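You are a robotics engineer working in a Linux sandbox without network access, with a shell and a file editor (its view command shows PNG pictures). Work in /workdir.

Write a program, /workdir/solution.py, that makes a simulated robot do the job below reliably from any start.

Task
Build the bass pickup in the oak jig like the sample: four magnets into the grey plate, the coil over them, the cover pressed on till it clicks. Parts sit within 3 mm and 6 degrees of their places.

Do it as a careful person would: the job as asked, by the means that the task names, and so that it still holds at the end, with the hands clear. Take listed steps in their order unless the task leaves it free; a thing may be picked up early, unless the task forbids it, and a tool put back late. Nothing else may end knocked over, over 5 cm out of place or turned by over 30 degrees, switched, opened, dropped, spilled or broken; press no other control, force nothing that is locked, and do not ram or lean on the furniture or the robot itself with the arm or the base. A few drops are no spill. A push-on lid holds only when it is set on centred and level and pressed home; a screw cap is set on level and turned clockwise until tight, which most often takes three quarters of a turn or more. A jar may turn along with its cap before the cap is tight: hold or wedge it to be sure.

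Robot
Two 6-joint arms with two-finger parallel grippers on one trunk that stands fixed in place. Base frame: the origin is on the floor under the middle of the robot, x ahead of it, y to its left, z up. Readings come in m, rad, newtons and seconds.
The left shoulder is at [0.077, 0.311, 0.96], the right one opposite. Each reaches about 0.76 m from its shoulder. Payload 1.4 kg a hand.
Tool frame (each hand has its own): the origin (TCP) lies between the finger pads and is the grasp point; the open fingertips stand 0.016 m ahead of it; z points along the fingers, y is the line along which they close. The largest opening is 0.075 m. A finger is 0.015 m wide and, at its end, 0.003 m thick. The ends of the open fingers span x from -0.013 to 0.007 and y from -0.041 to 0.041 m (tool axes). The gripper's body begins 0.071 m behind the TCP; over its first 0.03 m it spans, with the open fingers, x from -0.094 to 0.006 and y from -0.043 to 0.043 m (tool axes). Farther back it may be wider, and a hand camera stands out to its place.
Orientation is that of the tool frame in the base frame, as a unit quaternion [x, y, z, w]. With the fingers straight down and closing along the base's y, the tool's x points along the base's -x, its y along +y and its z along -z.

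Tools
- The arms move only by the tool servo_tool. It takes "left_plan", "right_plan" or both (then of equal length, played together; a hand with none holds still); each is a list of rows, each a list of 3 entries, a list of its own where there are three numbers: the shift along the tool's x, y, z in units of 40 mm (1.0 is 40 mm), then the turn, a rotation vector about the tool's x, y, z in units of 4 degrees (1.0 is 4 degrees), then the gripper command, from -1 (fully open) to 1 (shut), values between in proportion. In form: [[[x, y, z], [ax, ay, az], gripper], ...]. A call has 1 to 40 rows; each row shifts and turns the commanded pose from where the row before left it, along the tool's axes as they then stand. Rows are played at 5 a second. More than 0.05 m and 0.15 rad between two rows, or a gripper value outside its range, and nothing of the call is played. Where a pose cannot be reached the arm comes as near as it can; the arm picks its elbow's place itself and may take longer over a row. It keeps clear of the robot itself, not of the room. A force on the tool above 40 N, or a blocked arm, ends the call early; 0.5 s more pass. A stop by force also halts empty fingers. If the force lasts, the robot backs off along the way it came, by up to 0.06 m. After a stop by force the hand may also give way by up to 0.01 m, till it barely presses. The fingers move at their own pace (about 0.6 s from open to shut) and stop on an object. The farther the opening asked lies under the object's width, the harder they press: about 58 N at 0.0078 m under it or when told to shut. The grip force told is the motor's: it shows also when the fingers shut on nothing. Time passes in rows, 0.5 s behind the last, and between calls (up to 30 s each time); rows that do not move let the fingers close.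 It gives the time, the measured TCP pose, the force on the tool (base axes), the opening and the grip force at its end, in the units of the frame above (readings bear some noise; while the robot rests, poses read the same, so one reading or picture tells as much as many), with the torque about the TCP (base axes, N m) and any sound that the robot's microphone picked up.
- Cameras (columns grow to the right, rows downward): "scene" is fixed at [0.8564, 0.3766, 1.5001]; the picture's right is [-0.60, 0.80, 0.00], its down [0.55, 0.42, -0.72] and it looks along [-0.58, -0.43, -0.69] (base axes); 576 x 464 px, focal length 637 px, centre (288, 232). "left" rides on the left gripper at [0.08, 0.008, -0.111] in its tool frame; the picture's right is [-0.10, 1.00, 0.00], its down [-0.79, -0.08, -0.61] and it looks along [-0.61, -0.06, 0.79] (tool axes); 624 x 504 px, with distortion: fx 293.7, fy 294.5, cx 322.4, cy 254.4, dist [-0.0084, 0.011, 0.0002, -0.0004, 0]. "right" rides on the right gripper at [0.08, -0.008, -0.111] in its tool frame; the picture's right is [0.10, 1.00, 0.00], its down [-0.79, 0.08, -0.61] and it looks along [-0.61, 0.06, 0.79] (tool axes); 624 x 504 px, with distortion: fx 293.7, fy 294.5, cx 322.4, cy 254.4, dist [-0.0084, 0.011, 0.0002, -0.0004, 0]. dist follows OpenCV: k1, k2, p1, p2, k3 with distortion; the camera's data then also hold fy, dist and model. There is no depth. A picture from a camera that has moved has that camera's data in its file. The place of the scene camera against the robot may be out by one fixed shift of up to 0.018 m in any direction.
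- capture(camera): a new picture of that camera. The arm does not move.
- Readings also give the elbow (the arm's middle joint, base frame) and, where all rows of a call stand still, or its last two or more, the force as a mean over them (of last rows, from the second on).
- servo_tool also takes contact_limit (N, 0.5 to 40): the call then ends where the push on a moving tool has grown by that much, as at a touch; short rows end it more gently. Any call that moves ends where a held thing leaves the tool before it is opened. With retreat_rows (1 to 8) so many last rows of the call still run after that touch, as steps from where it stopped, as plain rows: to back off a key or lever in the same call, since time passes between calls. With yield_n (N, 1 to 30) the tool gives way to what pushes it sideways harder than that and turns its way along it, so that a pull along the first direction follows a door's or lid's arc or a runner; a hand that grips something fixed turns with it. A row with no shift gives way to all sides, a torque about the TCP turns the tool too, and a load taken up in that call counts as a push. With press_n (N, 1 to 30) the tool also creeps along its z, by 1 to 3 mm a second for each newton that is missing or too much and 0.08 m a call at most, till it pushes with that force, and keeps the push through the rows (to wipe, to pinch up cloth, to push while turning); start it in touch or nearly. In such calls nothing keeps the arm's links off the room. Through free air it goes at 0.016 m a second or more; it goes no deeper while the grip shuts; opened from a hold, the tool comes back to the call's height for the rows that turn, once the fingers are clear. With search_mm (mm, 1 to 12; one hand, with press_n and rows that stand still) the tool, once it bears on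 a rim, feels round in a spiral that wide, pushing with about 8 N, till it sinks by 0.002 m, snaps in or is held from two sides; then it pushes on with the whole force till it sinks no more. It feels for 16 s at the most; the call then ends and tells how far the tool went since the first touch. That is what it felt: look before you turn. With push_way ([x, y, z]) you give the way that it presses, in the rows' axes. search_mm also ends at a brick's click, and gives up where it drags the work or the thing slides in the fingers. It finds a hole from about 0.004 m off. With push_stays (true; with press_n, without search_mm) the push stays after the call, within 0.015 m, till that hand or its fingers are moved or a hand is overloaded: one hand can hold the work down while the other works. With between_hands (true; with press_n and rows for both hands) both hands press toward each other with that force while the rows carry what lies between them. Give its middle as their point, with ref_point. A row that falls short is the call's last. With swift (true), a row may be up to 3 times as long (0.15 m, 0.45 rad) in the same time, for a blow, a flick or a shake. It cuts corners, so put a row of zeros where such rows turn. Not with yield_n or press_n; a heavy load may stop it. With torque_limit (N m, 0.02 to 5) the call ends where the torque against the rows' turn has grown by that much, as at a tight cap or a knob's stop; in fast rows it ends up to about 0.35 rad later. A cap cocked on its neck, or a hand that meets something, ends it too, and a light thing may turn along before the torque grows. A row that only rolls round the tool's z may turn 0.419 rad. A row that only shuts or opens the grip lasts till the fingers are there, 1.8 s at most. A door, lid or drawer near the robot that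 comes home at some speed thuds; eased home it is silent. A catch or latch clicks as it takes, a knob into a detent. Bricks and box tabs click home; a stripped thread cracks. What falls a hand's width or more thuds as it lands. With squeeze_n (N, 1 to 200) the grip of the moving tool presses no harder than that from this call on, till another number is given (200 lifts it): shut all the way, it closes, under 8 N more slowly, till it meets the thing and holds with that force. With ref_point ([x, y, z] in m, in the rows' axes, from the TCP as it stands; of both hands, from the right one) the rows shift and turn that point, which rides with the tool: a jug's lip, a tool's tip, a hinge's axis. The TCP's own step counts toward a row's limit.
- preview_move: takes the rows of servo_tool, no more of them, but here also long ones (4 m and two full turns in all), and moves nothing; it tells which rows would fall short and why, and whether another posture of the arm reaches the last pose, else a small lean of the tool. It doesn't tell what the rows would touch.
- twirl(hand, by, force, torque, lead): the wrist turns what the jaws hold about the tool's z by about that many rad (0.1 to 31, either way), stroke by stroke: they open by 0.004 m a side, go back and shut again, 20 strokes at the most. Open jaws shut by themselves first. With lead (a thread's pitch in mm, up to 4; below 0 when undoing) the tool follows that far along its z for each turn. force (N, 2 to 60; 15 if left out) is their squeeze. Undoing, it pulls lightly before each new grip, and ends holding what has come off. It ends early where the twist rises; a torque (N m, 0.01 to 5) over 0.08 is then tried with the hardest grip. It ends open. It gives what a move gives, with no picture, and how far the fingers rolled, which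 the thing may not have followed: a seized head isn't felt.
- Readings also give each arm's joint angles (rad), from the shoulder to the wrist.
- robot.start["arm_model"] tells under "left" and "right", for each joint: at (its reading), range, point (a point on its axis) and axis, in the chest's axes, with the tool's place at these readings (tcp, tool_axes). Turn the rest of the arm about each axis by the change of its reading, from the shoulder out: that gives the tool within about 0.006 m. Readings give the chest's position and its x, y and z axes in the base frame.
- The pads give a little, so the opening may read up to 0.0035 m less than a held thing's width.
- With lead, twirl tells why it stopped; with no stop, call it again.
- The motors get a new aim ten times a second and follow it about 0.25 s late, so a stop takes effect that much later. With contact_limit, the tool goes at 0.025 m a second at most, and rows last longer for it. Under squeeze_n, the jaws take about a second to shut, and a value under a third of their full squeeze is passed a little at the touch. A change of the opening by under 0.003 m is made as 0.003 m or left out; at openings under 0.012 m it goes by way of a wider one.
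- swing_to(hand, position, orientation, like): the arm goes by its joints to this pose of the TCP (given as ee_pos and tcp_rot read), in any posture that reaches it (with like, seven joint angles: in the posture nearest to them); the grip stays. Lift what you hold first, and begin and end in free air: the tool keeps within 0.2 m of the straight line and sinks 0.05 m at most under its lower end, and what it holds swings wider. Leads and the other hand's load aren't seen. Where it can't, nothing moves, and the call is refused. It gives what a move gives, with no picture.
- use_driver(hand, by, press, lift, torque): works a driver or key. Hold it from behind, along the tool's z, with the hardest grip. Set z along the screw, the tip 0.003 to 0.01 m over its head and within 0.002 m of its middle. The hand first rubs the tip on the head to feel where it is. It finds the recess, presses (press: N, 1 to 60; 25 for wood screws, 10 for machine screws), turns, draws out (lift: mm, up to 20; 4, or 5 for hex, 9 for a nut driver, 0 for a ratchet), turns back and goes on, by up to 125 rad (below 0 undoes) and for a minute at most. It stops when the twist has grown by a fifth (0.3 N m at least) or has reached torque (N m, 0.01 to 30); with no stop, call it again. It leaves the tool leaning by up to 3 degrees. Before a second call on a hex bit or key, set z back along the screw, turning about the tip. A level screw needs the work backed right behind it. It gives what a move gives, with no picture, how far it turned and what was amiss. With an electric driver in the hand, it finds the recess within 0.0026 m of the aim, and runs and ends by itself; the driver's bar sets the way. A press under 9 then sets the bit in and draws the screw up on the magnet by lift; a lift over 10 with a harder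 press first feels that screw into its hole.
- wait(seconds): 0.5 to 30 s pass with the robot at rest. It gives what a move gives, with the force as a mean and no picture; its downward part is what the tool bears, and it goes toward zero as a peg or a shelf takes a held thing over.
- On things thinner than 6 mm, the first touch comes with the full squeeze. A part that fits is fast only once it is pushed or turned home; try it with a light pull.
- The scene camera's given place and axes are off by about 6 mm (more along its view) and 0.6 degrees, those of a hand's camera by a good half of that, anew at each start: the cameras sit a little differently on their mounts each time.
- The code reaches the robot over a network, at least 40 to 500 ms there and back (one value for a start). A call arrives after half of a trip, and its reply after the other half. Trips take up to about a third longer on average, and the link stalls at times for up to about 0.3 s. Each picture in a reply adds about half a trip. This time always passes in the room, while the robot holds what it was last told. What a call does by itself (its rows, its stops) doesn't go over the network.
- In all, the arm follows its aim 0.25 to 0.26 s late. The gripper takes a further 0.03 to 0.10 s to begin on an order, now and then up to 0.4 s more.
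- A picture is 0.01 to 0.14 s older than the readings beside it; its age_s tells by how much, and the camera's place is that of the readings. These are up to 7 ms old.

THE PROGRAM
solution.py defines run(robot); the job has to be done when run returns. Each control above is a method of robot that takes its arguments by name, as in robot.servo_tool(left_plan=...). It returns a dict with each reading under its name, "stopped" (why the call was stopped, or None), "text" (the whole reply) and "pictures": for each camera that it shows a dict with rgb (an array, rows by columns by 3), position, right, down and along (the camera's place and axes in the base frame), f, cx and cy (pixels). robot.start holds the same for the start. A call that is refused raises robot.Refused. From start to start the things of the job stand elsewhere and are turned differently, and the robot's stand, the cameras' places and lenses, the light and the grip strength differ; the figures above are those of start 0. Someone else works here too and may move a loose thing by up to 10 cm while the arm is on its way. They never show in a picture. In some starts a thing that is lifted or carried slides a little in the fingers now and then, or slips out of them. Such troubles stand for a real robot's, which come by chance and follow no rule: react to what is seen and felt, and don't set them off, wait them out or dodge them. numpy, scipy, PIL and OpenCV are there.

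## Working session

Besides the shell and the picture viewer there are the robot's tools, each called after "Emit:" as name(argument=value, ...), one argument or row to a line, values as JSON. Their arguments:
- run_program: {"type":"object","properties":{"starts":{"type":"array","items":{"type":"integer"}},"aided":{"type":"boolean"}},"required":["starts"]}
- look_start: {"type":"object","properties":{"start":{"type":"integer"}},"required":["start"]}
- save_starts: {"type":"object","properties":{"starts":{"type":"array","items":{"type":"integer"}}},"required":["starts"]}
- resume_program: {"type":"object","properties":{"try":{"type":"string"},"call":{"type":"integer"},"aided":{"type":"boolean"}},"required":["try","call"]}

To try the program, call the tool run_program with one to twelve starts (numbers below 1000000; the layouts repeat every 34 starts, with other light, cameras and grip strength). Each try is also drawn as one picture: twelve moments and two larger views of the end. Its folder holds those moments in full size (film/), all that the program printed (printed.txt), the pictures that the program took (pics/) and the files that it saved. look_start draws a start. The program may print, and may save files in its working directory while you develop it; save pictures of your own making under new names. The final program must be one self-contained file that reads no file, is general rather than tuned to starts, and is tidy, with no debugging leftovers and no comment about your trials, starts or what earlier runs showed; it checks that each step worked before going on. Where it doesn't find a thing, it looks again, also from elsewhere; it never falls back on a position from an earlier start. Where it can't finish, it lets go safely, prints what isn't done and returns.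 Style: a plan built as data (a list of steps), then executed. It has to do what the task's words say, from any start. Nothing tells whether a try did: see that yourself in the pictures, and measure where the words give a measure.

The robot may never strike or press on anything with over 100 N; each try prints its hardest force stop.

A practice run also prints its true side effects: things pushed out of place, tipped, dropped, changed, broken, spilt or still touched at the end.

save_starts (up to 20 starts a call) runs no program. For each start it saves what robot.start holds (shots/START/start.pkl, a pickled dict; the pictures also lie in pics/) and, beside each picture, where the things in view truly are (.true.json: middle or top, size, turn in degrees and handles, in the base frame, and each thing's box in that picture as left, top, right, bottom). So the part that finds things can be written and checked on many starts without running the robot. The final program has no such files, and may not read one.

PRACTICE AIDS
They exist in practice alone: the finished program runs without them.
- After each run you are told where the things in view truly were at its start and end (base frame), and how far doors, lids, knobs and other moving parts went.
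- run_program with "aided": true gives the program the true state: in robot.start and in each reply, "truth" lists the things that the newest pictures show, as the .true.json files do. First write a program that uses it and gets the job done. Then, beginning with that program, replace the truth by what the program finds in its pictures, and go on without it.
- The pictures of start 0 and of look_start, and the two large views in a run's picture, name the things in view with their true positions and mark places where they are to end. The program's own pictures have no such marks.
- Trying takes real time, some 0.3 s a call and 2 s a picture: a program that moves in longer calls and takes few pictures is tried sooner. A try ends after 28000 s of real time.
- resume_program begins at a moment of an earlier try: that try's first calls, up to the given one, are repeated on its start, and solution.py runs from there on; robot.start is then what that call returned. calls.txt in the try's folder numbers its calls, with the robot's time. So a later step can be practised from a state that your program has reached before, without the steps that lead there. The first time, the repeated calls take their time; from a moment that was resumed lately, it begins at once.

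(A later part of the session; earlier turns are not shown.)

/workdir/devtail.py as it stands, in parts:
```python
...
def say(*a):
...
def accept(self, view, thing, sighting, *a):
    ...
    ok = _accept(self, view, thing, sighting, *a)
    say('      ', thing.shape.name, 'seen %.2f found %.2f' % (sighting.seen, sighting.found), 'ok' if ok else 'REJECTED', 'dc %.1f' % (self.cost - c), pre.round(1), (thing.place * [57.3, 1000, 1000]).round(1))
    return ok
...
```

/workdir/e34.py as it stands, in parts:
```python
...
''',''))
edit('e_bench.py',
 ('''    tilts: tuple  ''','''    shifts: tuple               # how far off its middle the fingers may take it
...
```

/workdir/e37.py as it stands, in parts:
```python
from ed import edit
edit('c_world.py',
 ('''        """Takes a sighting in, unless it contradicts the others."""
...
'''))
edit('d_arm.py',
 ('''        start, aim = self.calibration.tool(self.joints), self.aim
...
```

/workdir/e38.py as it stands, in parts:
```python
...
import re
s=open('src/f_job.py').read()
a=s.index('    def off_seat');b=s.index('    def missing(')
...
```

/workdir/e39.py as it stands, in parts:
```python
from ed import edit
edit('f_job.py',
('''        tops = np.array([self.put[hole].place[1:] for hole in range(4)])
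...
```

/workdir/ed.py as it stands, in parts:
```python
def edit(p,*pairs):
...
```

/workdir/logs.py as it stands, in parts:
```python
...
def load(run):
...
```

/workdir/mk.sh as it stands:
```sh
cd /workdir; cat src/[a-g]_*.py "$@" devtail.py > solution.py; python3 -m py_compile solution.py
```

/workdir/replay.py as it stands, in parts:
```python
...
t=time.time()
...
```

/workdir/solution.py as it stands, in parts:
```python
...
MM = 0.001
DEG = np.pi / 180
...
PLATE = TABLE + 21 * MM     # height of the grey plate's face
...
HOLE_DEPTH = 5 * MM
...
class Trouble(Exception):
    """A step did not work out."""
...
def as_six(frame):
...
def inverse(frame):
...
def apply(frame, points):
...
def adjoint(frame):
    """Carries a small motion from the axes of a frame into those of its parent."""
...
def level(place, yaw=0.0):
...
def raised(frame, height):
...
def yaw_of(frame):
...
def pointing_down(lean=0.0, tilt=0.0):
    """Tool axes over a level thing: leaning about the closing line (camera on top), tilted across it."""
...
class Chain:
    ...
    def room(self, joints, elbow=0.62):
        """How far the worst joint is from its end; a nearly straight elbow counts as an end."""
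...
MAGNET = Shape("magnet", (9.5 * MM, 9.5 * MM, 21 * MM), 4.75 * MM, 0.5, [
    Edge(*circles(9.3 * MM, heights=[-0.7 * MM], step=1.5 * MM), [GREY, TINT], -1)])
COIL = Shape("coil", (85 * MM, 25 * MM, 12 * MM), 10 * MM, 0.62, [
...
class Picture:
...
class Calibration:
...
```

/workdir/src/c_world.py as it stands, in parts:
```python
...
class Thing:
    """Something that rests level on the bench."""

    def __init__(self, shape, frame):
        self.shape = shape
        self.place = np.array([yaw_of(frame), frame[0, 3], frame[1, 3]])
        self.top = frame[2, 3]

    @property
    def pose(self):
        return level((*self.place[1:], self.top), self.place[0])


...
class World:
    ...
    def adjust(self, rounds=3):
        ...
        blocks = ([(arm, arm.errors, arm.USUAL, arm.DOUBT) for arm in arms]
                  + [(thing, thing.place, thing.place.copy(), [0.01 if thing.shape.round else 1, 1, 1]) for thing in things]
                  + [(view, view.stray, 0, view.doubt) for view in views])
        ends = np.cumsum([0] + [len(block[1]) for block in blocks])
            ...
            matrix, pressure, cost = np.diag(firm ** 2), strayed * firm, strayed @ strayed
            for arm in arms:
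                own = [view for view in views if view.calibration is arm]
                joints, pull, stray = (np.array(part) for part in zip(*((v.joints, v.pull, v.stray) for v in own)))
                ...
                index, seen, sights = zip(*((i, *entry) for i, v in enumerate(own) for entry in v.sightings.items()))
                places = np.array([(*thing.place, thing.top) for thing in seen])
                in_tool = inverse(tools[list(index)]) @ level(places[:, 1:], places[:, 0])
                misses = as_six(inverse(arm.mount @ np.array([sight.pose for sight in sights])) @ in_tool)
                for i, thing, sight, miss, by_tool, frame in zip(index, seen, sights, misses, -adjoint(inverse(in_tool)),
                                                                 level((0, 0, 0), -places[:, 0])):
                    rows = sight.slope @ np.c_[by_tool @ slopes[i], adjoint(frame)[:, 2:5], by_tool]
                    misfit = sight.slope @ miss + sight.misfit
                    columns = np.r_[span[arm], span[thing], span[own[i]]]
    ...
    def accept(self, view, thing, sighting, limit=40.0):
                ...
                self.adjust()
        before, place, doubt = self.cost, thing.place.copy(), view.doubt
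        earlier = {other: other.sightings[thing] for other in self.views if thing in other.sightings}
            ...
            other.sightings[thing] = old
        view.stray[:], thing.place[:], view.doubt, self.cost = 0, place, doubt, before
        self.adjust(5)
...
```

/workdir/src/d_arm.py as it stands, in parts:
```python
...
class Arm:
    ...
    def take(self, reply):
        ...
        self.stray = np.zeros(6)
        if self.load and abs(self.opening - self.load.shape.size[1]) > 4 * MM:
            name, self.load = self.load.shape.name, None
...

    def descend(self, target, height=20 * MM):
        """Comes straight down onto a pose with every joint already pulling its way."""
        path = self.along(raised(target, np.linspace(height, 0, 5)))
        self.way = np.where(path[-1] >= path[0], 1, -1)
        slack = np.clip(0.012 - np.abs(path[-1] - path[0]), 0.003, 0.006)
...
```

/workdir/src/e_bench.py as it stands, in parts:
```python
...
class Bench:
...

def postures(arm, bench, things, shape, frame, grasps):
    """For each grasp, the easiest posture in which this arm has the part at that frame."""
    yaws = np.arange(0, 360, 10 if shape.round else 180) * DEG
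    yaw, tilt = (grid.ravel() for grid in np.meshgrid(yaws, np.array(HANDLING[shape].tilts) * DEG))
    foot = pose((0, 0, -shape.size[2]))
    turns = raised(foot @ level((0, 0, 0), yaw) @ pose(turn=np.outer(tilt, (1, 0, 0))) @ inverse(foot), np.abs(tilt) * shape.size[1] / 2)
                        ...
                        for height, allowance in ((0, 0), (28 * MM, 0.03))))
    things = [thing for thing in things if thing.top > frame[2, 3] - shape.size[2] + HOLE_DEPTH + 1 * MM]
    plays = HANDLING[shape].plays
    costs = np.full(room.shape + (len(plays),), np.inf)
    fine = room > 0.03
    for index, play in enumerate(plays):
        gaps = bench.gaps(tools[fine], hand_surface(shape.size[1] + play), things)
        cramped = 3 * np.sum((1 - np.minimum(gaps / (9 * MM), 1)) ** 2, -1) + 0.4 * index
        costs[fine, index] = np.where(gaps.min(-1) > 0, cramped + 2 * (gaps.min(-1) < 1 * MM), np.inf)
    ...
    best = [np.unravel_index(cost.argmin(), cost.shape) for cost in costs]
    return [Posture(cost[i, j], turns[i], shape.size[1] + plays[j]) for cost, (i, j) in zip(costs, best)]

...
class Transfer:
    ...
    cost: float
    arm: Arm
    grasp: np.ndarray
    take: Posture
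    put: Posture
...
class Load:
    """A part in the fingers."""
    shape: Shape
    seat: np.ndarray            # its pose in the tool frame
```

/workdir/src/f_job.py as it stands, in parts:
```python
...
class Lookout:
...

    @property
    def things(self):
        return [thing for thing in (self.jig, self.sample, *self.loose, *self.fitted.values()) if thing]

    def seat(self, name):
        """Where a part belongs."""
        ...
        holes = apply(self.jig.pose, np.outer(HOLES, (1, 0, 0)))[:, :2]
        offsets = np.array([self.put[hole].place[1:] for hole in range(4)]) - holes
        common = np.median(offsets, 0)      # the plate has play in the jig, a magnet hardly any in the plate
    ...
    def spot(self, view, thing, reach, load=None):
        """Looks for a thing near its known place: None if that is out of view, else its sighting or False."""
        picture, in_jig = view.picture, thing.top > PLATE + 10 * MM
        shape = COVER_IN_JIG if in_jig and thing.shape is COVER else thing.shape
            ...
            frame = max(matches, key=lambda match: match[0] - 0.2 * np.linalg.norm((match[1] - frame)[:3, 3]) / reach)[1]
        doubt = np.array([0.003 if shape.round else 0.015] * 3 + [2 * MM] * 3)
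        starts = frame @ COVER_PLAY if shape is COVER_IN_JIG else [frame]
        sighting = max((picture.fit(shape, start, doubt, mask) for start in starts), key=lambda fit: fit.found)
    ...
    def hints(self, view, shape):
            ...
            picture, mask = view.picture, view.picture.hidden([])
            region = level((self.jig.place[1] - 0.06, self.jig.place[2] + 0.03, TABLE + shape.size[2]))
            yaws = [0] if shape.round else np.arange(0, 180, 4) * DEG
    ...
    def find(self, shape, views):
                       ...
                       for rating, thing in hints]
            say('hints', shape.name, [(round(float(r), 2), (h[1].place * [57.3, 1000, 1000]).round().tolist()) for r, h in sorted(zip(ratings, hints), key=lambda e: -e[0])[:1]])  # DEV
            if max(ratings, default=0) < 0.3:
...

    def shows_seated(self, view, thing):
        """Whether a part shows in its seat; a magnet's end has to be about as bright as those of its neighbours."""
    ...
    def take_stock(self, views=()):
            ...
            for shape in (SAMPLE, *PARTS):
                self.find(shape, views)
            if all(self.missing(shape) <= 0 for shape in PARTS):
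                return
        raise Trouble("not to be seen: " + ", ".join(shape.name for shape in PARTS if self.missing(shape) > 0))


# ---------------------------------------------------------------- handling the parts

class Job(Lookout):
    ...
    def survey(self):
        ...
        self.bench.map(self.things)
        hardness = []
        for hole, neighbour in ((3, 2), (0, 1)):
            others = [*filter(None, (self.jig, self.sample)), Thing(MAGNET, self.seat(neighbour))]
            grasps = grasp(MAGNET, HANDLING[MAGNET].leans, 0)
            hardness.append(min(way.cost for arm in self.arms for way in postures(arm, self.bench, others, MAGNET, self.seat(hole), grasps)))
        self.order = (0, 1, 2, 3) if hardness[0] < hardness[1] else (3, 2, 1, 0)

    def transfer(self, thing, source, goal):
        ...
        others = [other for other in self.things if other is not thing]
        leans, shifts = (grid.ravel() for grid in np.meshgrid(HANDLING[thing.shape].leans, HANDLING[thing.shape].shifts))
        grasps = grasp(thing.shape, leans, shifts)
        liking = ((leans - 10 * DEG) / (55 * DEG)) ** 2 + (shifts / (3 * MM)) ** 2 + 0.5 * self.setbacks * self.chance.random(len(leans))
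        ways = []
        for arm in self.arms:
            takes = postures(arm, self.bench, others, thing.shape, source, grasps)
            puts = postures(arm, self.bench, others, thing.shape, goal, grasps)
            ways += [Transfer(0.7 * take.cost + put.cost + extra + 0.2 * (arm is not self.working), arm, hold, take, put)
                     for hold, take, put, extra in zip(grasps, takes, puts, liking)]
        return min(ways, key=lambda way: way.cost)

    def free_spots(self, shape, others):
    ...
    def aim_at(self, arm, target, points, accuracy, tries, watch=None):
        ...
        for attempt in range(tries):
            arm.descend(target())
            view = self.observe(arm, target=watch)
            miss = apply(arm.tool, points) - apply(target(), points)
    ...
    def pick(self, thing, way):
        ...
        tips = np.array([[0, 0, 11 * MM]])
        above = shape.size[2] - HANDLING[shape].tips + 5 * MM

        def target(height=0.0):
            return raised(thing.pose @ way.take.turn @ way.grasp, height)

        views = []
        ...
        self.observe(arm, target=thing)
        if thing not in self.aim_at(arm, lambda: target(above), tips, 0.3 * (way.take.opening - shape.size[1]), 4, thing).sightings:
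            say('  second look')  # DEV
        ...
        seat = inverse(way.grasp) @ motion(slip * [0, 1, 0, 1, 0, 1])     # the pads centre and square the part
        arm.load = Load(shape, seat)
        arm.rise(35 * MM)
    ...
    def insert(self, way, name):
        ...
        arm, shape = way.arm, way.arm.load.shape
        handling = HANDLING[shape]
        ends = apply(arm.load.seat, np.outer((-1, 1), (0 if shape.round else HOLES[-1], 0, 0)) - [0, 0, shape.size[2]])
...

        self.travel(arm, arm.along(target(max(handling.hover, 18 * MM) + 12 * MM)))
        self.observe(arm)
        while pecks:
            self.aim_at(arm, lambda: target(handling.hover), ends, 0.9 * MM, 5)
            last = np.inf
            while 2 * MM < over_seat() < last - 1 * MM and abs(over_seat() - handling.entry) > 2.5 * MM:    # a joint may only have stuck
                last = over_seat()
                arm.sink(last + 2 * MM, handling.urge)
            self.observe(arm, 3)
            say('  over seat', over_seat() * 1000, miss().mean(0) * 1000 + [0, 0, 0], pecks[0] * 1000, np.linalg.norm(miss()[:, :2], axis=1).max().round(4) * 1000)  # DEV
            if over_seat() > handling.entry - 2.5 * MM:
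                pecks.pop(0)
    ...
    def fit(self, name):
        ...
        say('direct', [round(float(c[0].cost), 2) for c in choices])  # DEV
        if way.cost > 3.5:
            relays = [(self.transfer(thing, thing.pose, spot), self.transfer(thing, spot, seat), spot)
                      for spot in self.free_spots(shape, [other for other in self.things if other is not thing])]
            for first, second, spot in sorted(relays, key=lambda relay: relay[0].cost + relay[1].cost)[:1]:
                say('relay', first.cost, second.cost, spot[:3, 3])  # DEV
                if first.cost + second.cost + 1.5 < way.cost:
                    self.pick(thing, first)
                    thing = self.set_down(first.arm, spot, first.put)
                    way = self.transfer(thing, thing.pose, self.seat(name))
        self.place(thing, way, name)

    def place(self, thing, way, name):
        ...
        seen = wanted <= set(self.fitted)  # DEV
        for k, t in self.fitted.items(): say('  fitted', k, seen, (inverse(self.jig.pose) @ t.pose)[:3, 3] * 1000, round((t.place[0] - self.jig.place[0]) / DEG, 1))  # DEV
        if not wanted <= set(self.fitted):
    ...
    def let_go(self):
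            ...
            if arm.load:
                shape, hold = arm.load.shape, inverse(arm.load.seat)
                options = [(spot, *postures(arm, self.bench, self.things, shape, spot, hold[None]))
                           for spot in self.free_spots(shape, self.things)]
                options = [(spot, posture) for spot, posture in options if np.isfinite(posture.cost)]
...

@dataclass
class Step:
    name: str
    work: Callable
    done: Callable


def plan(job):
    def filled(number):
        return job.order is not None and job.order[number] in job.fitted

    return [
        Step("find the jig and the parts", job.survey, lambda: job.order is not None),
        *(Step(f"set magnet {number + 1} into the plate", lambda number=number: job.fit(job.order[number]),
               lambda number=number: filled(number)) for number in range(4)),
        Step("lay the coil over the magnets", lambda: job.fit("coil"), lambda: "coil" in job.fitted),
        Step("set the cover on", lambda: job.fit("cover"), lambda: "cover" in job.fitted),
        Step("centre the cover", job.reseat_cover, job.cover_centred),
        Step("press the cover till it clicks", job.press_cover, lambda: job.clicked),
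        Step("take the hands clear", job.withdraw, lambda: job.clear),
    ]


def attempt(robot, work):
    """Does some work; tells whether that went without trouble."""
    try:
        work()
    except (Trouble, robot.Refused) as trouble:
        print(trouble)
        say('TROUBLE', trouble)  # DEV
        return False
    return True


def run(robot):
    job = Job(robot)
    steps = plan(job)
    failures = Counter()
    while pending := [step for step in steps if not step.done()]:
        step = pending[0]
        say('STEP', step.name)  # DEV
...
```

View /workdir/view/a.png

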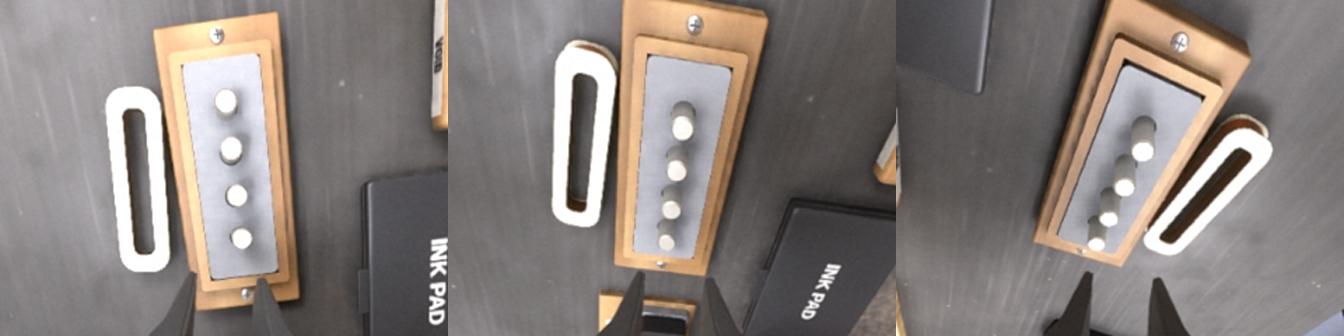

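```bash
cd /workdir; cat > e40.py <<'E'
from ed import edit
edit('c_world.py',
('''    """Something that rests level on the bench."""

    def __init__(self, shape, frame):
        self.shape = shape
        self.place = np.array([yaw_of(frame), frame[0, 3], frame[1, 3]])
        self.top = frame[2, 3]

    @property
    def pose(self):
        return level((*self.place[1:], self.top), self.place[0])
''','''    """Something that rests level at a known height, or askew where it has fallen."""

    def __init__(self, shape, frame, askew=False):
        self.shape, self.askew = shape, askew
        tilt = as_six(level((0, 0, 0), -yaw_of(frame)) @ frame)[:2] if askew else (0, 0)
        self.state = np.r_[tilt, yaw_of(frame), frame[:3, 3]]       # roll, pitch, yaw, x, y, z
        self.free = np.s_[:] if askew else np.s_[2:5]               # those of them that are measured

    @property
    def xy(self):
        return self.state[3:5]

    @property
    def top(self):
        return self.state[5]

    @property
    def pose(self):
        return level(self.state[3:], self.state[2]) @ pose(turn=self.state[:3] * [1, 1, 0])

    def slope(self):
        """Its motion in its own axes for a change of each measured part of its state."""
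        slope = adjoint(inverse(self.pose) @ pose(self.state[3:]))
        slope[:, :2] = np.eye(6, 2)
        return slope[:, self.free]
'''),
('''                  + [(thing, thing.place, thing.place.copy(), [0.01 if thing.shape.round else 1, 1, 1]) for thing in things]
''','''                  + [(thing, thing.state[thing.free], thing.state[thing.free].copy(),
                      np.r_[1, 1, 0.01 if thing.shape.round else 1, 1, 1, 1][thing.free]) for thing in things]
'''),
('''            for arm in arms:
                own =''','''            frames, freedoms = {thing: thing.pose for thing in things}, {thing: thing.slope() for thing in things}
            for arm in arms:
                own ='''),
('''                places = np.array([(*thing.place, thing.top) for thing in seen])
                in_tool = inverse(tools[list(index)]) @ level(places[:, 1:], places[:, 0])
''','''                in_tool = inverse(tools[list(index)]) @ np.array([frames[thing] for thing in seen])
'''),
('''                for i, thing, sight, miss, by_tool, frame in zip(index, seen, sights, misses, -adjoint(inverse(in_tool)),
                                                                 level((0, 0, 0), -places[:, 0])):
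                    rows = sight.slope @ np.c_[by_tool @ slopes[i], adjoint(frame)[:, 2:5], by_tool]
''','''                for i, thing, sight, miss, by_tool in zip(index, seen, sights, misses, -adjoint(inverse(in_tool))):
                    rows = sight.slope @ np.c_[by_tool @ slopes[i], freedoms[thing], by_tool]
'''),
('before, place, doubt = self.cost, thing.place.copy(), view.doubt','before, state, doubt = self.cost, thing.state.copy(), view.doubt'),
('view.stray[:], thing.place[:], view.doubt, self.cost = 0, place, doubt, before','view.stray[:], thing.state[:], view.doubt, self.cost = 0, state, doubt, before'))

edit('d_arm.py',
('abs(self.opening - self.load.shape.size[1]) > 4 * MM','abs(self.opening - self.load.hold.width) > 4 * MM'),
('''    def descend(self, target, height=20 * MM):
        """Comes straight down onto a pose with every joint already pulling its way."""
        path = self.along(raised(target, np.linspace(height, 0, 5)))
''','''    def descend(self, target, up):
        """Comes straight down onto a pose, against the direction up, with every joint already pulling its way."""
        path = self.along(pose(np.linspace(20 * MM * up, 0, 5)) @ target)
'''))

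s=open('src/e_bench.py').read()
a=s.index('@dataclass\nclass Handling');b=s.index('@dataclass\nclass Posture')
s=s[:a]+'''@dataclass
class Hold:
    """One manner of holding a part."""
    shape: Shape
    width: float                # of what is between the fingers
    tips: float                 # height of the fingertips over the part's foot
    plays: tuple                # by how many millimetres the fingers may open wider than that width
    leans: range                # degrees by which the hand may lean
    shifts: tuple = (0,)        # millimetres by which it may be off the part's middle, along it
    sides: tuple = (0,)         # and across it
    tilts: tuple = (0, 4, -4, 8, -8)        # degrees by which the part may be tilted, for the sake of reach

    def grasps(self):
        """Poses of the tool in the frame of the part, and how awkward each is."""
        leans, shifts, sides = (grid.ravel() for grid in np.meshgrid(self.leans, self.shifts, self.sides))
        tools = pose(np.c_[shifts, sides, 0 * sides] * MM) @ pointing_down(leans * DEG) @ pose((0, 0, -11 * MM))
        lowest = apply(tools, np.array([[-6, 0, 16], [6, 0, 16]]) * MM)[..., 2].min(-1)
        awkward = ((leans - 10) / 55) ** 2 + 0.6 * (shifts != 0) + 0.6 * (sides != 0)
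        return raised(tools, self.tips - self.shape.size[2] - lowest), awkward


HOLDS = {
    MAGNET: [Hold(MAGNET, MAGNET.size[1], 9.5 * MM, (14, 9, 6), range(-40, 31, 5), shifts=(0, 3, -3), tilts=(0,))],
    COIL: [Hold(COIL, COIL.size[1], 3 * MM, (14, 8), range(-40, 41, 5)),
           Hold(COIL, 7 * MM, 5 * MM, (7,), range(-40, 21, 10), (0, 14, -14), (9, -9), (0, 8, -8))],    # by one wall
    COVER: [Hold(COVER, COVER.size[1], 5 * MM, (14, 8), range(-40, 41, 5))],
}


@dataclass
class Entry:
    """How one kind of part goes into its seat."""
    first: float                # height over the seat at which it first has to fit
    hover: float                # and at which it is aimed
    urge: float                 # how far the soft arm is urged on when the part meets something


ENTRIES = {
    MAGNET: Entry(HOLE_DEPTH, 10 * MM, 3.5 * MM),
    COIL: Entry(15.5 * MM, 24 * MM, 2 * MM),
    COVER: Entry(12 * MM, 18 * MM, 2.5 * MM),
}


'''+s[b:]
open('src/e_bench.py','w').write(s)
edit('e_bench.py',
('def postures(arm, bench, things, shape, frame, grasps):','def postures(arm, bench, things, hold, frame, grasps):'),
('''    yaws = np.arange(0, 360, 10 if shape.round else 180) * DEG
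    yaw, tilt = (grid.ravel() for grid in np.meshgrid(yaws, np.array(HANDLING[shape].tilts) * DEG))
''','''    shape, openings = hold.shape, hold.width + np.array(hold.plays) * MM
    yaw, tilt = (grid.ravel() * DEG for grid in np.meshgrid(np.arange(0, 360, 10 if shape.round else 180), hold.tilts))
'''),
('''    things = [thing for thing in things if thing.top > frame[2, 3] - shape.size[2] + HOLE_DEPTH + 1 * MM]
    plays = HANDLING[shape].plays
    costs = np.full(room.shape + (len(plays),), np.inf)
''','''    things = [thing for thing in things if thing.top > apply(frame, shape.shell)[:, 2].min() + HOLE_DEPTH + 1 * MM]
    costs = np.full(room.shape + openings.shape, np.inf)
'''),
('''    for index, play in enumerate(plays):
        gaps = bench.gaps(tools[fine], hand_surface(shape.size[1] + play), things)
''','''    for index, opening in enumerate(openings):
        gaps = bench.gaps(tools[fine], hand_surface(opening), things)
'''),
('turns[i], shape.size[1] + plays[j])','turns[i], openings[j])'),
('''    arm: Arm
    grasp:''','''    arm: Arm
    hold: Hold
    grasp:'''),
('''    shape: Shape
    seat: np.ndarray            # its pose in the tool frame''','''    shape: Shape
    hold: Hold
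    seat: np.ndarray            # its pose in the tool frame'''))

s=open('src/f_job.py').read()
s=s.replace('.place[1:]','.xy').replace('self.jig.place[1] - 0.06, self.jig.place[2] + 0.03','*self.jig.xy + [-0.06, 0.03]').replace('self.jig.place[1]','self.jig.xy[0]')
s=s.replace('t.place[0] - self.jig.place[0]','t.state[2] - self.jig.state[2]').replace('h[1].place','h[1].state[2:5]')
open('src/f_job.py','w').write(s)
edit('f_job.py',
('picture, in_jig = view.picture, thing.top > PLATE + 10 * MM','picture, in_jig = view.picture, thing.top > PLATE + 10 * MM and not thing.askew'),
('''        doubt = np.array([0.003 if shape.round else 0.015] * 3 + [2 * MM] * 3)
        starts =''','''        doubt = np.array([0.003 if shape.round else 0.015] * 3 + [2 * MM] * 3) * (3 if thing.askew else 1)
        starts ='''),
('''    def shows_seated(self''','''    def find_askew(self, shape, views):
        """Looks for a part that has fallen onto something, by the pose that suits all these views best."""
        tilts = pose(turn=np.array(list(itertools.product((0, -25, 25), (0, -14, 14), [0]))) * DEG)
        guesses = []
        for view in views:
            mask = view.picture.hidden([])
            for (_, frame), tilt, nearer in itertools.product(self.hints(view, shape)[:2], tilts, (0.04, 0.11, 0.18)):
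                start = pose(-nearer * frame[:3, 3]) @ frame @ tilt
                sighting = view.picture.fit(shape, start, np.array([0.15] * 3 + [8 * MM] * 3), mask, 6)
                guesses.append((sighting.found * sighting.seen, Thing(shape, view.camera @ sighting.pose, askew=True)))
        things = [thing for rating, thing in sorted(guesses, key=lambda guess: -guess[0])[:24] if rating > 0.5]
        support = [sum(sighting.found for view in views if (sighting := self.spot(view, thing, 6 * MM))) for thing in things]
        say('askew', shape.name, np.round(sorted(support)[-5:], 2), [(t.state * [57.3, 57.3, 57.3, 1000, 1000, 1000]).round(1) for t, s in zip(things, support) if s == max(support)][:1])  # DEV
        if max(support, default=0) > 1:
            thing = things[np.argmax(support)]
            if sum(self.sight(view, thing, 6 * MM) for view in views if view in self.world.views) and self.confirm(thing, views):
                say('askew found', (thing.state * [57.3, 57.3, 57.3, 1000, 1000, 1000]).round(1))  # DEV
                self.loose.append(thing)

    def shows_seated(self'''),
('''                self.find(shape, views)
''','''                self.find(shape, views)
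                if self.put and shape in (COIL, COVER) and self.missing(shape) > 0:
                    self.find_askew(shape, views)
                if self.fallen:     # it may hide parts in the jig till it is lifted off
                    self.fitted = dict(self.put)
                    return
'''),
('''    def seat(self, name):''','''    @property
    def fallen(self):
        return [thing for thing in self.loose if thing.askew]

    def seat(self, name):'''),
('''            grasps = grasp(MAGNET, HANDLING[MAGNET].leans, 0)
            hardness.append(min(way.cost for arm in self.arms for way in postures(arm, self.bench, others, MAGNET, self.seat(hole), grasps)))
''','''            ways = [postures(arm, self.bench, others, hold, self.seat(hole), hold.grasps()[0]) for arm in self.arms]
            hardness.append(min(way.cost for way in itertools.chain(*ways)))
'''),
('''        hardness = []
''','''        hold, hardness = replace(HOLDS[MAGNET][0], shifts=(0,)), []
'''),
('''        leans, shifts = (grid.ravel() for grid in np.meshgrid(HANDLING[thing.shape].leans, HANDLING[thing.shape].shifts))
        grasps = grasp(thing.shape, leans, shifts)
        liking = ((leans - 10 * DEG) / (55 * DEG)) ** 2 + (shifts / (3 * MM)) ** 2 + 0.5 * self.setbacks * self.chance.random(len(leans))
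        ways = []
        for arm in self.arms:
            takes = postures(arm, self.bench, others, thing.shape, source, grasps)
            puts = postures(arm, self.bench, others, thing.shape, goal, grasps)
            ways += [Transfer(0.7 * take.cost + put.cost + extra + 0.2 * (arm is not self.working), arm, hold, take, put)
                     for hold, take, put, extra in zip(grasps, takes, puts, liking)]
''','''        ways = []
        for arm, hold in itertools.product(self.arms, HOLDS[thing.shape]):
            grasps, awkward = hold.grasps()
            extras = awkward + 0.2 * (arm is not self.working) + 0.5 * self.setbacks * self.chance.random(len(grasps))
            takes, puts = (postures(arm, self.bench, others, hold, frame, grasps) for frame in (source, goal))
            ways += [Transfer(0.7 * take.cost + put.cost + extra, arm, hold, grasp, take, put)
                     for grasp, take, put, extra in zip(grasps, takes, puts, extras)]
'''),
('''            arm.descend(target())
''','''            arm.descend(target(), watch.pose[:3, 2] if watch else np.array([0, 0, 1]))
'''),
('''        above = shape.size[2] - HANDLING[shape].tips + 5 * MM

        def target(height=0.0):
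            return raised(thing.pose @ way.take.turn @ way.grasp, height)
''','''        above = shape.size[2] - way.hold.tips + 5 * MM
        play = way.take.opening - way.hold.width

        def target(height=0.0):
            return thing.pose @ raised(way.take.turn @ way.grasp, height)
'''),
('0.3 * (way.take.opening - shape.size[1]), 4','0.3 * play, 4'),
('arm.load = Load(shape, seat)','arm.load = Load(shape, way.hold, seat)'),
('handling = HANDLING[shape]','entry = ENTRIES[shape]'),
('max(handling.hover, 18 * MM)','max(entry.hover, 18 * MM)'),
('target(handling.hover)','target(entry.hover)'),
('abs(over_seat() - handling.entry)','abs(over_seat() - entry.first)'),
('handling.urge','entry.urge'),
('over_seat() > handling.entry - 2.5','over_seat() > entry.first - 2.5'),
('''        if way.cost > 3.5:
            relays = [(self.transfer(thing, thing.pose, spot), self.transfer(thing, spot, seat), spot)
                      for spot in self.free_spots(shape, [other for other in self.things if other is not thing])]
            for first, second, spot in sorted(relays, key=lambda relay: relay[0].cost + relay[1].cost)[:1]:
                say('relay', first.cost, second.cost, spot[:3, 3])  # DEV
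                if first.cost + second.cost + 1.5 < way.cost:
                    self.pick(thing, first)
                    thing = self.set_down(first.arm, spot, first.put)
                    way = self.transfer(thing, thing.pose, self.seat(name))
        self.place(thing, way, name)
''','''        if way.cost > 3.5 and (moved := self.shift(thing, seat, way.cost - 1.5)):
            thing, way = moved, self.transfer(moved, moved.pose, self.seat(name))
        self.place(thing, way, name)

    def shift(self, thing, seat, worth=np.inf):
        """Puts a part down where it is easier to take to its seat, if both moves cost less than that is worth."""
        relays = [(self.transfer(thing, thing.pose, spot), self.transfer(thing, spot, seat), spot)
                  for spot in self.free_spots(thing.shape, [other for other in self.things if other is not thing])]
        relays = [(first.cost + second.cost, first, spot) for first, second, spot in relays if first.cost + second.cost < worth]
        if not relays:
            return None
        _, way, spot = min(relays, key=lambda relay: relay[0])
        say('relay', _, way.cost, way.arm.hand, way.hold.width, 'lean %.0f' % (np.arcsin(way.grasp[2, 0]) / DEG), (way.grasp @ [0, 0, 0.011, 1])[:3] * 1000, way.take.turn[2, 1] / DEG, spot[:3, 3])  # DEV
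        self.pick(thing, way)
        return self.set_down(way.arm, spot, way.put)

    def lay_flat(self):
        """Lifts a part that lies askew onto the bench, and looks at what was under it."""
        thing = self.fallen[0]
        self.bench.map(self.things)
        if not self.shift(thing, self.seat(thing.shape.name)):
            raise Trouble(f"neither arm can take hold of the {thing.shape.name} where it has fallen")
        self.take_stock()
'''),
('''                shape, hold = arm.load.shape, inverse(arm.load.seat)
                options = [(spot, *postures(arm, self.bench, self.things, shape, spot, hold[None]))
''','''                shape, grasp = arm.load.shape, inverse(arm.load.seat)
                options = [(spot, *postures(arm, self.bench, self.things, arm.load.hold, spot, grasp[None]))
'''),
('''        *(Step(f"set magnet''','''        Step("lay a fallen part flat", job.lay_flat, lambda: not job.fallen),
        *(Step(f"set magnet'''))
s=open('devtail.py').read().replace('(thing.place * [57.3, 1000, 1000]).round(1)','(thing.state * [57.3, 57.3, 57.3, 1000, 1000, 1000])[thing.free].round(1)');open('devtail.py','w').write(s)
E
cp -r src old/src_037; python3 e40.py; sh mk.sh; grep -n 'HANDLING\|\.place\b\|handling' solution.py | cut -c1-140; cat replay.py | head -40
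```

```text
1246:# ---------------------------------------------------------------- handling the parts
1421:        self.place(thing, way, name)
1471:        self.place(cover, self.transfer(cover, cover.pose, self.seat("cover")), "cover")
import sys,pickle,os,time,runpy
run=sys.argv[1];sys.path.insert(0,'/workdir');from logs import load;st,L=load(run)
class End(BaseException): pass
class Fake:
    class Refused(Exception): pass
    start=st;i=0
    def __getattr__(s,name):
        def call(**kw):
            if s.i>=len(L) or (len(sys.argv)>2 and s.i>=int(sys.argv[2])): raise End('log ends')
            n,k,r=L[s.i];s.i+=1
            if n!=name: raise End(f'diverged at {s.i}: {n} vs {name}')
            if isinstance(r,str): raise s.Refused(r)
            return r
        return call
RP='/workdir/rp'+os.environ.get('RP','');os.makedirs(RP,exist_ok=True);os.chdir(RP)
if os.path.exists('say.txt'): os.remove('say.txt')
G={'__name__':'sol'};exec(compile(open('/workdir/solution.py').read(),'/workdir/solution.py','exec'),G)
JOBS=[]
_i=G['Job'].__init__
def init(s,r): _i(s,r);JOBS.append(s)
G['Job'].__init__=init
LAST=[];_ob=G["Lookout"].observe
def ob(s,*a,**k):
    v=_ob(s,*a,**k);LAST.append(v);del LAST[:-6];return v
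G["Lookout"].observe=ob
t=time.time()
try: G['_run'](G['Tap'](Fake()))
except End as e: print(e)
except G['Trouble'] as e: print('Trouble',e)
print('cpu',round(time.time()-t,1));job=JOBS[0]
if len(sys.argv)>3: globals().update({k:v for k,v in G.items() if not k.startswith('__')});exec(open('/workdir/'+sys.argv[3]).read())
```

```bash
cd /workdir; sed -i 's/+ 0.6 \* (shifts != 0) + 0.6 \* (sides != 0)/+ (shifts != 0) + 0.6 * (sides != 0)/' src/e_bench.py; sh mk.sh; python3 replay.py 037_start304; grep -E 'FIT|relay|TROUBLE|direct|askew|Error' rp/say.txt | cut -c1-160; tail -5 rp/say.txt | cut -c1-160
```

```text
the coil is not in the fingers
diverged at 221: swing_to vs servo_tool
cpu 80.4
direct [-0.18, 0.01, -0.18, -0.18]
FIT magnet 3 right cost -0.18 -0.12 -0.10 lean 10 yaws 120 -82 tilt 0 0 0.0235 0.0235
direct [0.01, -0.19, -0.19]
FIT magnet 2 right cost -0.19 -0.12 -0.10 lean 10 yaws -60 -82 tilt 0 0 0.0235 0.0235
direct [0.01, -0.19]
FIT magnet 1 right cost -0.19 -0.12 -0.10 lean 10 yaws 70 -82 tilt 0 0 0.0235 0.0235
direct [0.01]
FIT magnet 0 right cost 0.01 0.15 -0.10 lean 10 yaws -90 -82 tilt 0 0 0.0235 0.0235
direct [-0.12]
FIT coil coil right cost -0.12 -0.07 -0.07 lean 10 yaws 47 -92 tilt 0 0 0.039 0.039
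TROUBLE the coil is not in the fingers
direct [inf]
relay 0.3424740124395421 0.4391875392875154 right 0.007 lean 0 [ 0.  9. -2.] 0.0 [ 0.37 -0.19  0.81]
       coil seen 0.98 found 0.98 ok dc 1.2 [-1.4 -0.3  1.4 -0.2  0.1 -0.8] [  81.8  434.8 -160.5]
       coil seen 0.86 found 1.00 ok dc 1.0 [-3.   0.2  1.   0.3  0.3 -0.2] [  81.7  434.8 -160.5]
STEP lay the coil over the magnets
direct [inf]
relay 0.3424740124395421 0.4391875392875154 right 0.007 lean 0 [ 0.  9. -2.] 0.0 [ 0.37 -0.19  0.81]
```

```bash
cd /workdir; cat > x6.py <<'E'

# ======== DEV drop test
RETRIES = 14
_insert = Job.insert
DROPS = [3]
def insert(self, way, name):
    arm = way.arm
    if name == 'coil' and DROPS[0] > 0:
        DROPS[0] -= 1
        rng = np.random.default_rng(int(abs(self.robot.start['left_ee_pos'][0]) * 1e4) + DROPS[0])
        toward = np.sign((inverse(self.jig.pose) @ [0, 0, 0, 1])[1])
        for _ in range(20):
            off = level((rng.uniform(-30, 30) * MM, toward * rng.uniform(3, 42) * MM, rng.uniform(36, 50) * MM), rng.uniform(-20, 20) * DEG)
            goal = arm.calibration.joints(self.seat(name) @ off @ way.put.turn @ inverse(arm.load.seat))
            if arm.chain.room(goal) > 0.03: break
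        self.travel(arm, goal)
        say('DROP', off[:3, 3] * 1000, yaw_of(off) / DEG)
        arm.play(grip=60 * MM, rest=4)
    return _insert(self, way, name)
Job.insert = insert
E
sh mk.sh x6.py; cp solution.py old/sol_038.py; python3 -c "import ast;ast.parse(open('solution.py').read())"
```

```text
(no output)
```

Emit:
run_program(
  starts=[304,303,306],
  aided=true,
)

```text
start 304: the program ran to its end; ended at 952 s after 599 calls; force stops 0; side effects: none; picture: runs/038_start304/film.png
truly, at the start (base frame, m): copper coil middle [0.359, -0.191, 0.806], turned 49.0 degrees; rod magnet middle [0.404, -0.083, 0.81], turned -107.0 degrees; rod magnet middle [0.374, -0.074, 0.81], turned -12.0 degrees; rod magnet middle [0.383, -0.274, 0.81], turned -109.0 degrees; rod magnet middle [0.524, -0.048, 0.81], turned -8.0 degrees; black pickup cover middle [0.433, 0.028, 0.808], turned -8.0 degrees; mounted sample pickup middle [0.48, -0.3, 0.814], turned -90.0 degrees; grey bobbin plate middle [0.485, -0.15, 0.817], turned -90.0 degrees; ink pad lid middle [0.585, -0.215, 0.814], turned to -0.0 degrees (shut 0.0, open 115.0); black ink pad middle [0.587, -0.215, 0.806], turned -90.0 degrees; rubber stamp middle [0.6, -0.11, 0.839], turned -90.0 degrees; white index card middle [0.63, 0.21, 0.8], turned -90.0 degrees; mahogany offcut middle [0.68, -0.34, 0.822], turned -90.0 degrees
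truly, at the end (base frame, m): copper coil middle [0.485, -0.149, 0.827], turned -91.0 degrees; rod magnet middle [0.485, -0.14, 0.826], turned -129.0 degrees; rod magnet middle [0.486, -0.121, 0.826], turned 143.0 degrees; rod magnet middle [0.485, -0.159, 0.826], turned 109.0 degrees; rod magnet middle [0.485, -0.178, 0.826], turned -8.0 degrees; black pickup cover middle [0.485, -0.15, 0.829], turned 90.0 degrees; mounted sample pickup middle [0.48, -0.3, 0.814], turned -90.0 degrees; grey bobbin plate middle [0.485, -0.15, 0.817], turned -90.0 degrees
truly, parts that move: ink pad lid turns from 0 (shut) to 115 (open) degrees: -0 at the start, -0 to -0 on the way, -0 at the end
the magnet does not go in
the coil is not in the fingers
the coil is not in the fingers
the coil is not in the fingers

start 303: the program ran to its end; ended at 798 s after 491 calls; force stops 0; side effects: none; picture: runs/038_start303/film.png
truly, at the start (base frame, m): copper coil middle [0.325, -0.166, 0.806], turned -150.0 degrees; rod magnet middle [0.449, 0.124, 0.81], turned -170.0 degrees; rod magnet middle [0.335, -0.009, 0.81], turned 10.0 degrees; rod magnet middle [0.303, -0.01, 0.81], turned 100.0 degrees; rod magnet middle [0.303, -0.063, 0.81], turned 73.0 degrees; black pickup cover middle [0.326, 0.033, 0.808], turned 2.0 degrees; mounted sample pickup middle [0.43, -0.2, 0.814], turned -90.0 degrees; grey bobbin plate middle [0.435, -0.05, 0.817], turned -90.0 degrees; ink pad lid middle [0.535, -0.115, 0.814], turned to -0.0 degrees (shut 0.0, open 115.0); black ink pad middle [0.537, -0.115, 0.806], turned -90.0 degrees; white index card middle [0.58, 0.31, 0.8], turned -90.0 degrees; rubber stamp middle [0.55, -0.01, 0.839], turned -90.0 degrees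; mahogany offcut middle [0.63, -0.24, 0.822], turned -90.0 degrees; maple finish sample middle [0.62, 0.17, 0.806], turned -86.0 degrees
truly, at the end (base frame, m): rod magnet middle [0.436, -0.078, 0.826], turned -133.0 degrees; rod magnet middle [0.436, -0.059, 0.826], turned -22.0 degrees; rod magnet middle [0.435, -0.021, 0.826], turned 99.0 degrees; rod magnet middle [0.435, -0.04, 0.826], turned -135.0 degrees; black pickup cover middle [0.435, -0.05, 0.829], turned 90.0 degrees; mounted sample pickup middle [0.43, -0.2, 0.814], turned -90.0 degrees
truly, parts that move: ink pad lid turns from 0 (shut) to 115 (open) degrees: -0 at the start, -0 to -0 on the way, -0 at the end; control plate volume knob turns from 0 (shut) to 300 (open) degrees: 0 at the start, 0 to 0 on the way, 0 at the end
the coil is not in the fingers
the coil is not in the fingers
the coil is not in the fingers

start 306: the program ran to its end; ended at 985 s after 528 calls; force stops 0; side effects: none; picture: runs/038_start306/film.png
truly, at the start (base frame, m): copper coil middle [0.442, -0.042, 0.806], turned 60.0 degrees; rod magnet middle [0.544, 0.148, 0.81], turned -148.0 degrees; rod magnet middle [0.378, -0.026, 0.81], turned 38.0 degrees; rod magnet middle [0.403, 0.044, 0.81], turned -91.0 degrees; rod magnet middle [0.557, 0.098, 0.81], turned -76.0 degrees; black pickup cover middle [0.447, 0.182, 0.808], turned -73.0 degrees; mounted sample pickup middle [0.53, -0.15, 0.814], turned -90.0 degrees; grey bobbin plate middle [0.535, 0.0, 0.817], turned -90.0 degrees; ink pad lid middle [0.635, -0.065, 0.814], turned to -0.0 degrees (shut 0.0, open 115.0); black ink pad middle [0.637, -0.065, 0.806], turned -90.0 degrees
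truly, at the end (base frame, m): copper coil middle [0.536, 0.001, 0.827], turned 91.0 degrees; rod magnet middle [0.536, -0.028, 0.826], turned 131.0 degrees; rod magnet middle [0.536, 0.009, 0.826], turned 120.0 degrees; rod magnet middle [0.536, -0.009, 0.826], turned -23.0 degrees; rod magnet middle [0.536, 0.029, 0.826], turned -76.0 degrees; black pickup cover middle [0.535, 0.0, 0.829], turned -90.0 degrees
truly, parts that move: ink pad lid turns from 0 (shut) to 115 (open) degrees: -0 at the start, -0 to -0 on the way, -0 at the end; control plate volume knob turns from 0 (shut) to 300 (open) degrees: 0 at the start, 0 to 0 on the way, 0 at the end
the coil is not in the fingers
the coil is no longer where it was
the coil is not in the fingers
the coil is not in the fingers
```

```bash
cd /workdir; cat > drp.sh <<'E'
for d in runs/$1_*; do echo == $d; awk '/^DROP/{d=1;t=1;print;next} t&&/TRUE coil/{print;t=0;next} d&&/^(askew|relay|TROUBLE|FIT co|hints coil|Trace)/{print}' $d/say.txt | grep -v 'not in the fingers' | sed 's/\(\.[0-9][0-9]\)[0-9]*/\1/g' | cut -c1-${2:-130}; done
E
sh drp.sh 038
```

```text
== runs/038_start303
DROP [-24.98  26.59  44.84] 11.96
     TRUE coil [354, -83, 806] y-101 t180
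hints coil [(2.32, [80.0, 355.0, -87.0])]
FIT coil coil right cost -0.02 -0.08 -0.06 lean 0 yaws 78 89 tilt 0 0 0.03 0.03
DROP [15.78 10.89 36.02] 2.44
     TRUE coil [371, -37, 806] y-80 t0
hints coil [(2.2, [100.0, 373.0, -41.0])]
FIT coil coil right cost 0.19 -0.05 -0.11 lean -15 yaws 99 89 tilt 0 0 0.03 0.03
DROP [-24.76  28.53  45.56] 16.87
     TRUE coil [379, -91, 806] y-106 t0
hints coil [(2.39, [72.0, 381.0, -95.0])]
FIT coil coil right cost 1.05 0.67 -0.11 lean -35 yaws 73 89 tilt 0 0 0.03 0.03
FIT cover cover right cost -0.09 -0.09 -0.06 lean 0 yaws 1 89 tilt 0 0 0.04 0.04
== runs/038_start304
DROP [15.78 10.89 36.02] 2.44
     TRUE coil [420, -140, 806] y-105 t180
hints coil [(2.16, [72.0, 417.0, -151.0])]
FIT coil coil right cost 0.09 0.09 -0.09 lean -5 yaws 72 88 tilt 0 0 0.03 0.03
DROP [-24.76  28.53  45.56] 16.87
     TRUE coil [412, -182, 806] y-128 t0
hints coil [(2.17, [48.0, 407.0, -193.0])]
FIT coil coil right cost 0.12 -0.07 -0.11 lean -15 yaws 50 88 tilt 0 0 0.03 0.03
DROP [-23.94  33.68  42.64] 5.79
     TRUE coil [422, -162, 806] y-81 t180
hints coil [(2.25, [96.0, 418.0, -173.0])]
FIT coil coil right cost -0.01 -0.05 -0.09 lean -5 yaws 97 88 tilt 0 0 0.03 0.03
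FIT cover cover right cost 0.01 -0.03 -0.10 lean -10 yaws -10 88 tilt 0 0 0.04 0.04
== runs/038_start306
DROP [-16.92   9.    41.56] 6.56
     TRUE coil [496, -22, 819] y127 t23
hints coil [(0.8, [120.0, 497.0, -36.0])]
relay 2.42 1.42 right 0.00 lean 0 [ 0.  9. -2.] -7.97 [ 0.38 -0.07  0.81]
TROUBLE the coil is no longer where it was
relay 2.30 1.28 left 0.00 lean -30 [ 0.   -9.    0.33] 0.0 [0.4  0.   0.81]
FIT coil coil right cost 1.68 -0.06 0.29 lean -35 yaws 90 88 tilt 0 -4 0.03 0.03
hints coil [(1.92, [112.0, 447.0, 10.0])]
FIT coil coil right cost 2.07 -0.04 0.28 lean -35 yaws 113 88 tilt 0 -4 0.03 0.03
DROP [ 5.06  4.89 41.91] -7.46
     TRUE coil [464, 21, 806] y112 t0 magnet [536, -9, 826] y-23 t0 magnet [536, 29, 826] y-76 t0
hints coil [(1.82, [108.0, 469.0, 10.0])]
FIT coil coil left cost 2.43 -0.06 1.25 lean -35 yaws -70 -92 tilt 0 8 0.03 0.03
FIT cover cover left cost 1.35 -0.08 0.58 lean -40 yaws -75 -92 tilt 0 4 0.04 0.04
```

```bash
cd /workdir; awk '/^DROP/{d++} d==1' runs/038_start306/say.txt | grep -E 'capture|coil|relay|aim|seat' | grep -v 'servo' | cut -c1-130 | head -56; grep -B3 -A3 'magnet does not go' runs/038_start304/say.txt | head -0; awk '/^FIT/{print} /over seat/{print} /TROUBLE/{print;exit}' runs/038_start304/say.txt | cut -c1-100 | tail -11
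```

```text
TROUBLE the coil is not in the fingers
   #254 capture right
     TRUE coil [496, -22, 819] y127 t23
   #257 capture right
   #259 capture right
hints coil [(0.8, [120.0, 497.0, -36.0])]
   #261 capture right
       coil seen 0.68 found 0.85 ok dc 5.6 [  2.7  -1.9 -95.4  -0.8   3.3  -0.8] [125.5 499.5 -33.1]
       coil seen 0.73 found 0.81 REJECTED dc -0.0 [ 5.2 -7.9 59.4 -0.3 -3.1  1.4] [125.5 499.5 -33.1]
STEP lay the coil over the magnets
relay 2.428515801142058 1.4200524983037153 right 0.007 lean 0 [ 0.  9. -2.] -7.974031306759855 [ 0.38 -0.07  0.81]
   #263 capture right
       coil seen 0.69 found 0.84 ok dc 7.4 [ 2.  -3.3  5.3 -0.  -0.1 -0.5] [125.3 499.5 -32.9]
   #265 capture right
   #268 capture right
  aim [ 0.4  -0.9   0.57] 0.9 [  7.12  16.22   5.57 -10.11   6.46   4.49]
   #270 capture right
     TRUE coil [494, -23, 818] y125 t23
TROUBLE the coil is no longer where it was
   #275 capture right
       contradiction coil True 697
       coil seen 0.77 found 0.82 ok dc 2.5 [  6.3 -13.9  84.1  -0.2  -4.8   1.2] [120.3 495.7 -34.8]
   #278 capture right
       coil seen 0.61 found 0.95 ok dc 39.1 [  1.3  -4.4 -22.6   0.6   0.9   1. ] [121.1 496.5 -34.4]
   #280 capture right
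STEP lay the coil over the magnets
relay 2.3014588120453574 1.2880942870893062 left 0.007 lean -30 [ 0.   -9.    0.33] 0.0 [0.4  0.   0.81]
   #284 capture left
       coil seen 0.76 found 0.89 ok dc 13.2 [ 2.7 -6.1 -7.   0.4  0.2  1. ] [121.2 496.5 -35. ]
   #286 capture left
       coil seen 0.69 found 0.64 REJECTED dc -0.0 [  3.2 -15.4 -24.1   1.9   1.   -1.3] [121.1 496.6 -35.1]
   #289 capture left
       coil seen 0.70 found 0.64 ok dc 35.8 [  4.5 -13.8 -14.    1.4   0.8  -1.7] [121.3 496.6 -35.1]
  aim [-0.32 -0.24  0.8 ] 0.32 [ 6.07 16.97  3.03 -5.22  4.06  3.2 ]
   #292 capture left
     TRUE coil [493, -23, 818] y122 t22
  aim [0.92 0.44 3.52] 0.92 [ 6.35 17.53  2.83 -5.51  6.02  5.17]
   #295 capture left
     TRUE coil [492, -23, 817] y120 t23
  aim [-0.03  0.16  0.97] 0.16 [  7.39  20.33   5.95 -10.2    6.16   5.52]
  seat [ 2.73  7.33 -0.01 -1.19 -0.25 -2.75]
   #302 capture left
     TRUE coil [389, 13, 824] y92 t18
  aim [-1.61  2.66 -5.41] 2.66 [  7.51  20.74   6.42 -11.21   6.26   5.24]
   #305 capture left
     TRUE coil [391, 11, 829] y92 t18
  aim [-0.25  1.08 -0.93] 1.08 [  8.79  15.1    3.39 -10.51   5.6    3.52]
   #317 capture left
     TRUE coil [390, 12, 806] y92 t0
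       coil seen 0.95 found 0.94 ok dc 4.6 [-2.4 11.6  2.3  2.7 -0.2 -0.7] [-90.1 396.    5.3]
FIT coil coil right cost 1.68 -0.06 0.29 lean -35 yaws 90 88 tilt 0 -4 0.039 0.039
   #321 capture right
       coil seen 1.00 found 1.00 ok dc 2.6 [ 0.6 -1.3 -0.1 -0.5  0.1 -1.2] [-90.2 395.8   4.6]
   #323 capture right
       coil seen 1.00 found 0.98 ok dc 3.5 [-2.  -4.3 -1.7 -0.3 -0.4 -0.9] [-90.2 395.7   4.4]
   #326 capture right
  over seat -0.37198896099588374 [ 0.46 -0.92 -0.37] [0. 0.] 1.0
FIT magnet 0 right cost 0.01 0.15 -0.10 lean 10 yaws -90 -83 tilt 0 0 0.0235 0.0235
  over seat 4.441317261084432 [-1.25 -0.69  4.44] [0. 0.] 1.4
  over seat 4.518248095759958 [ 0.93 -0.77  4.52] [0. 0.] 1.2
  over seat 4.556478248640805 [-1.27  0.04  4.56] [-1.4  0. ] 1.3
  over seat 4.522178307502234 [ 0.36 -0.08  4.52] [1.4 0. ] 0.4
  over seat 4.277794774132926 [ 0.55 -0.01  4.28] [0.  1.3] 0.5
  over seat 4.454976643562647 [ 0.52 -1.07  4.45] [ 0.  -1.3] 1.2
  over seat 3.747354011453652 [ 0.71 -1.51  3.75] [-2.8  0. ] 1.7
  over seat 4.488603414399495 [0.89 0.33 4.49] [2.8 0. ] 1.0
TROUBLE the magnet does not go in
```

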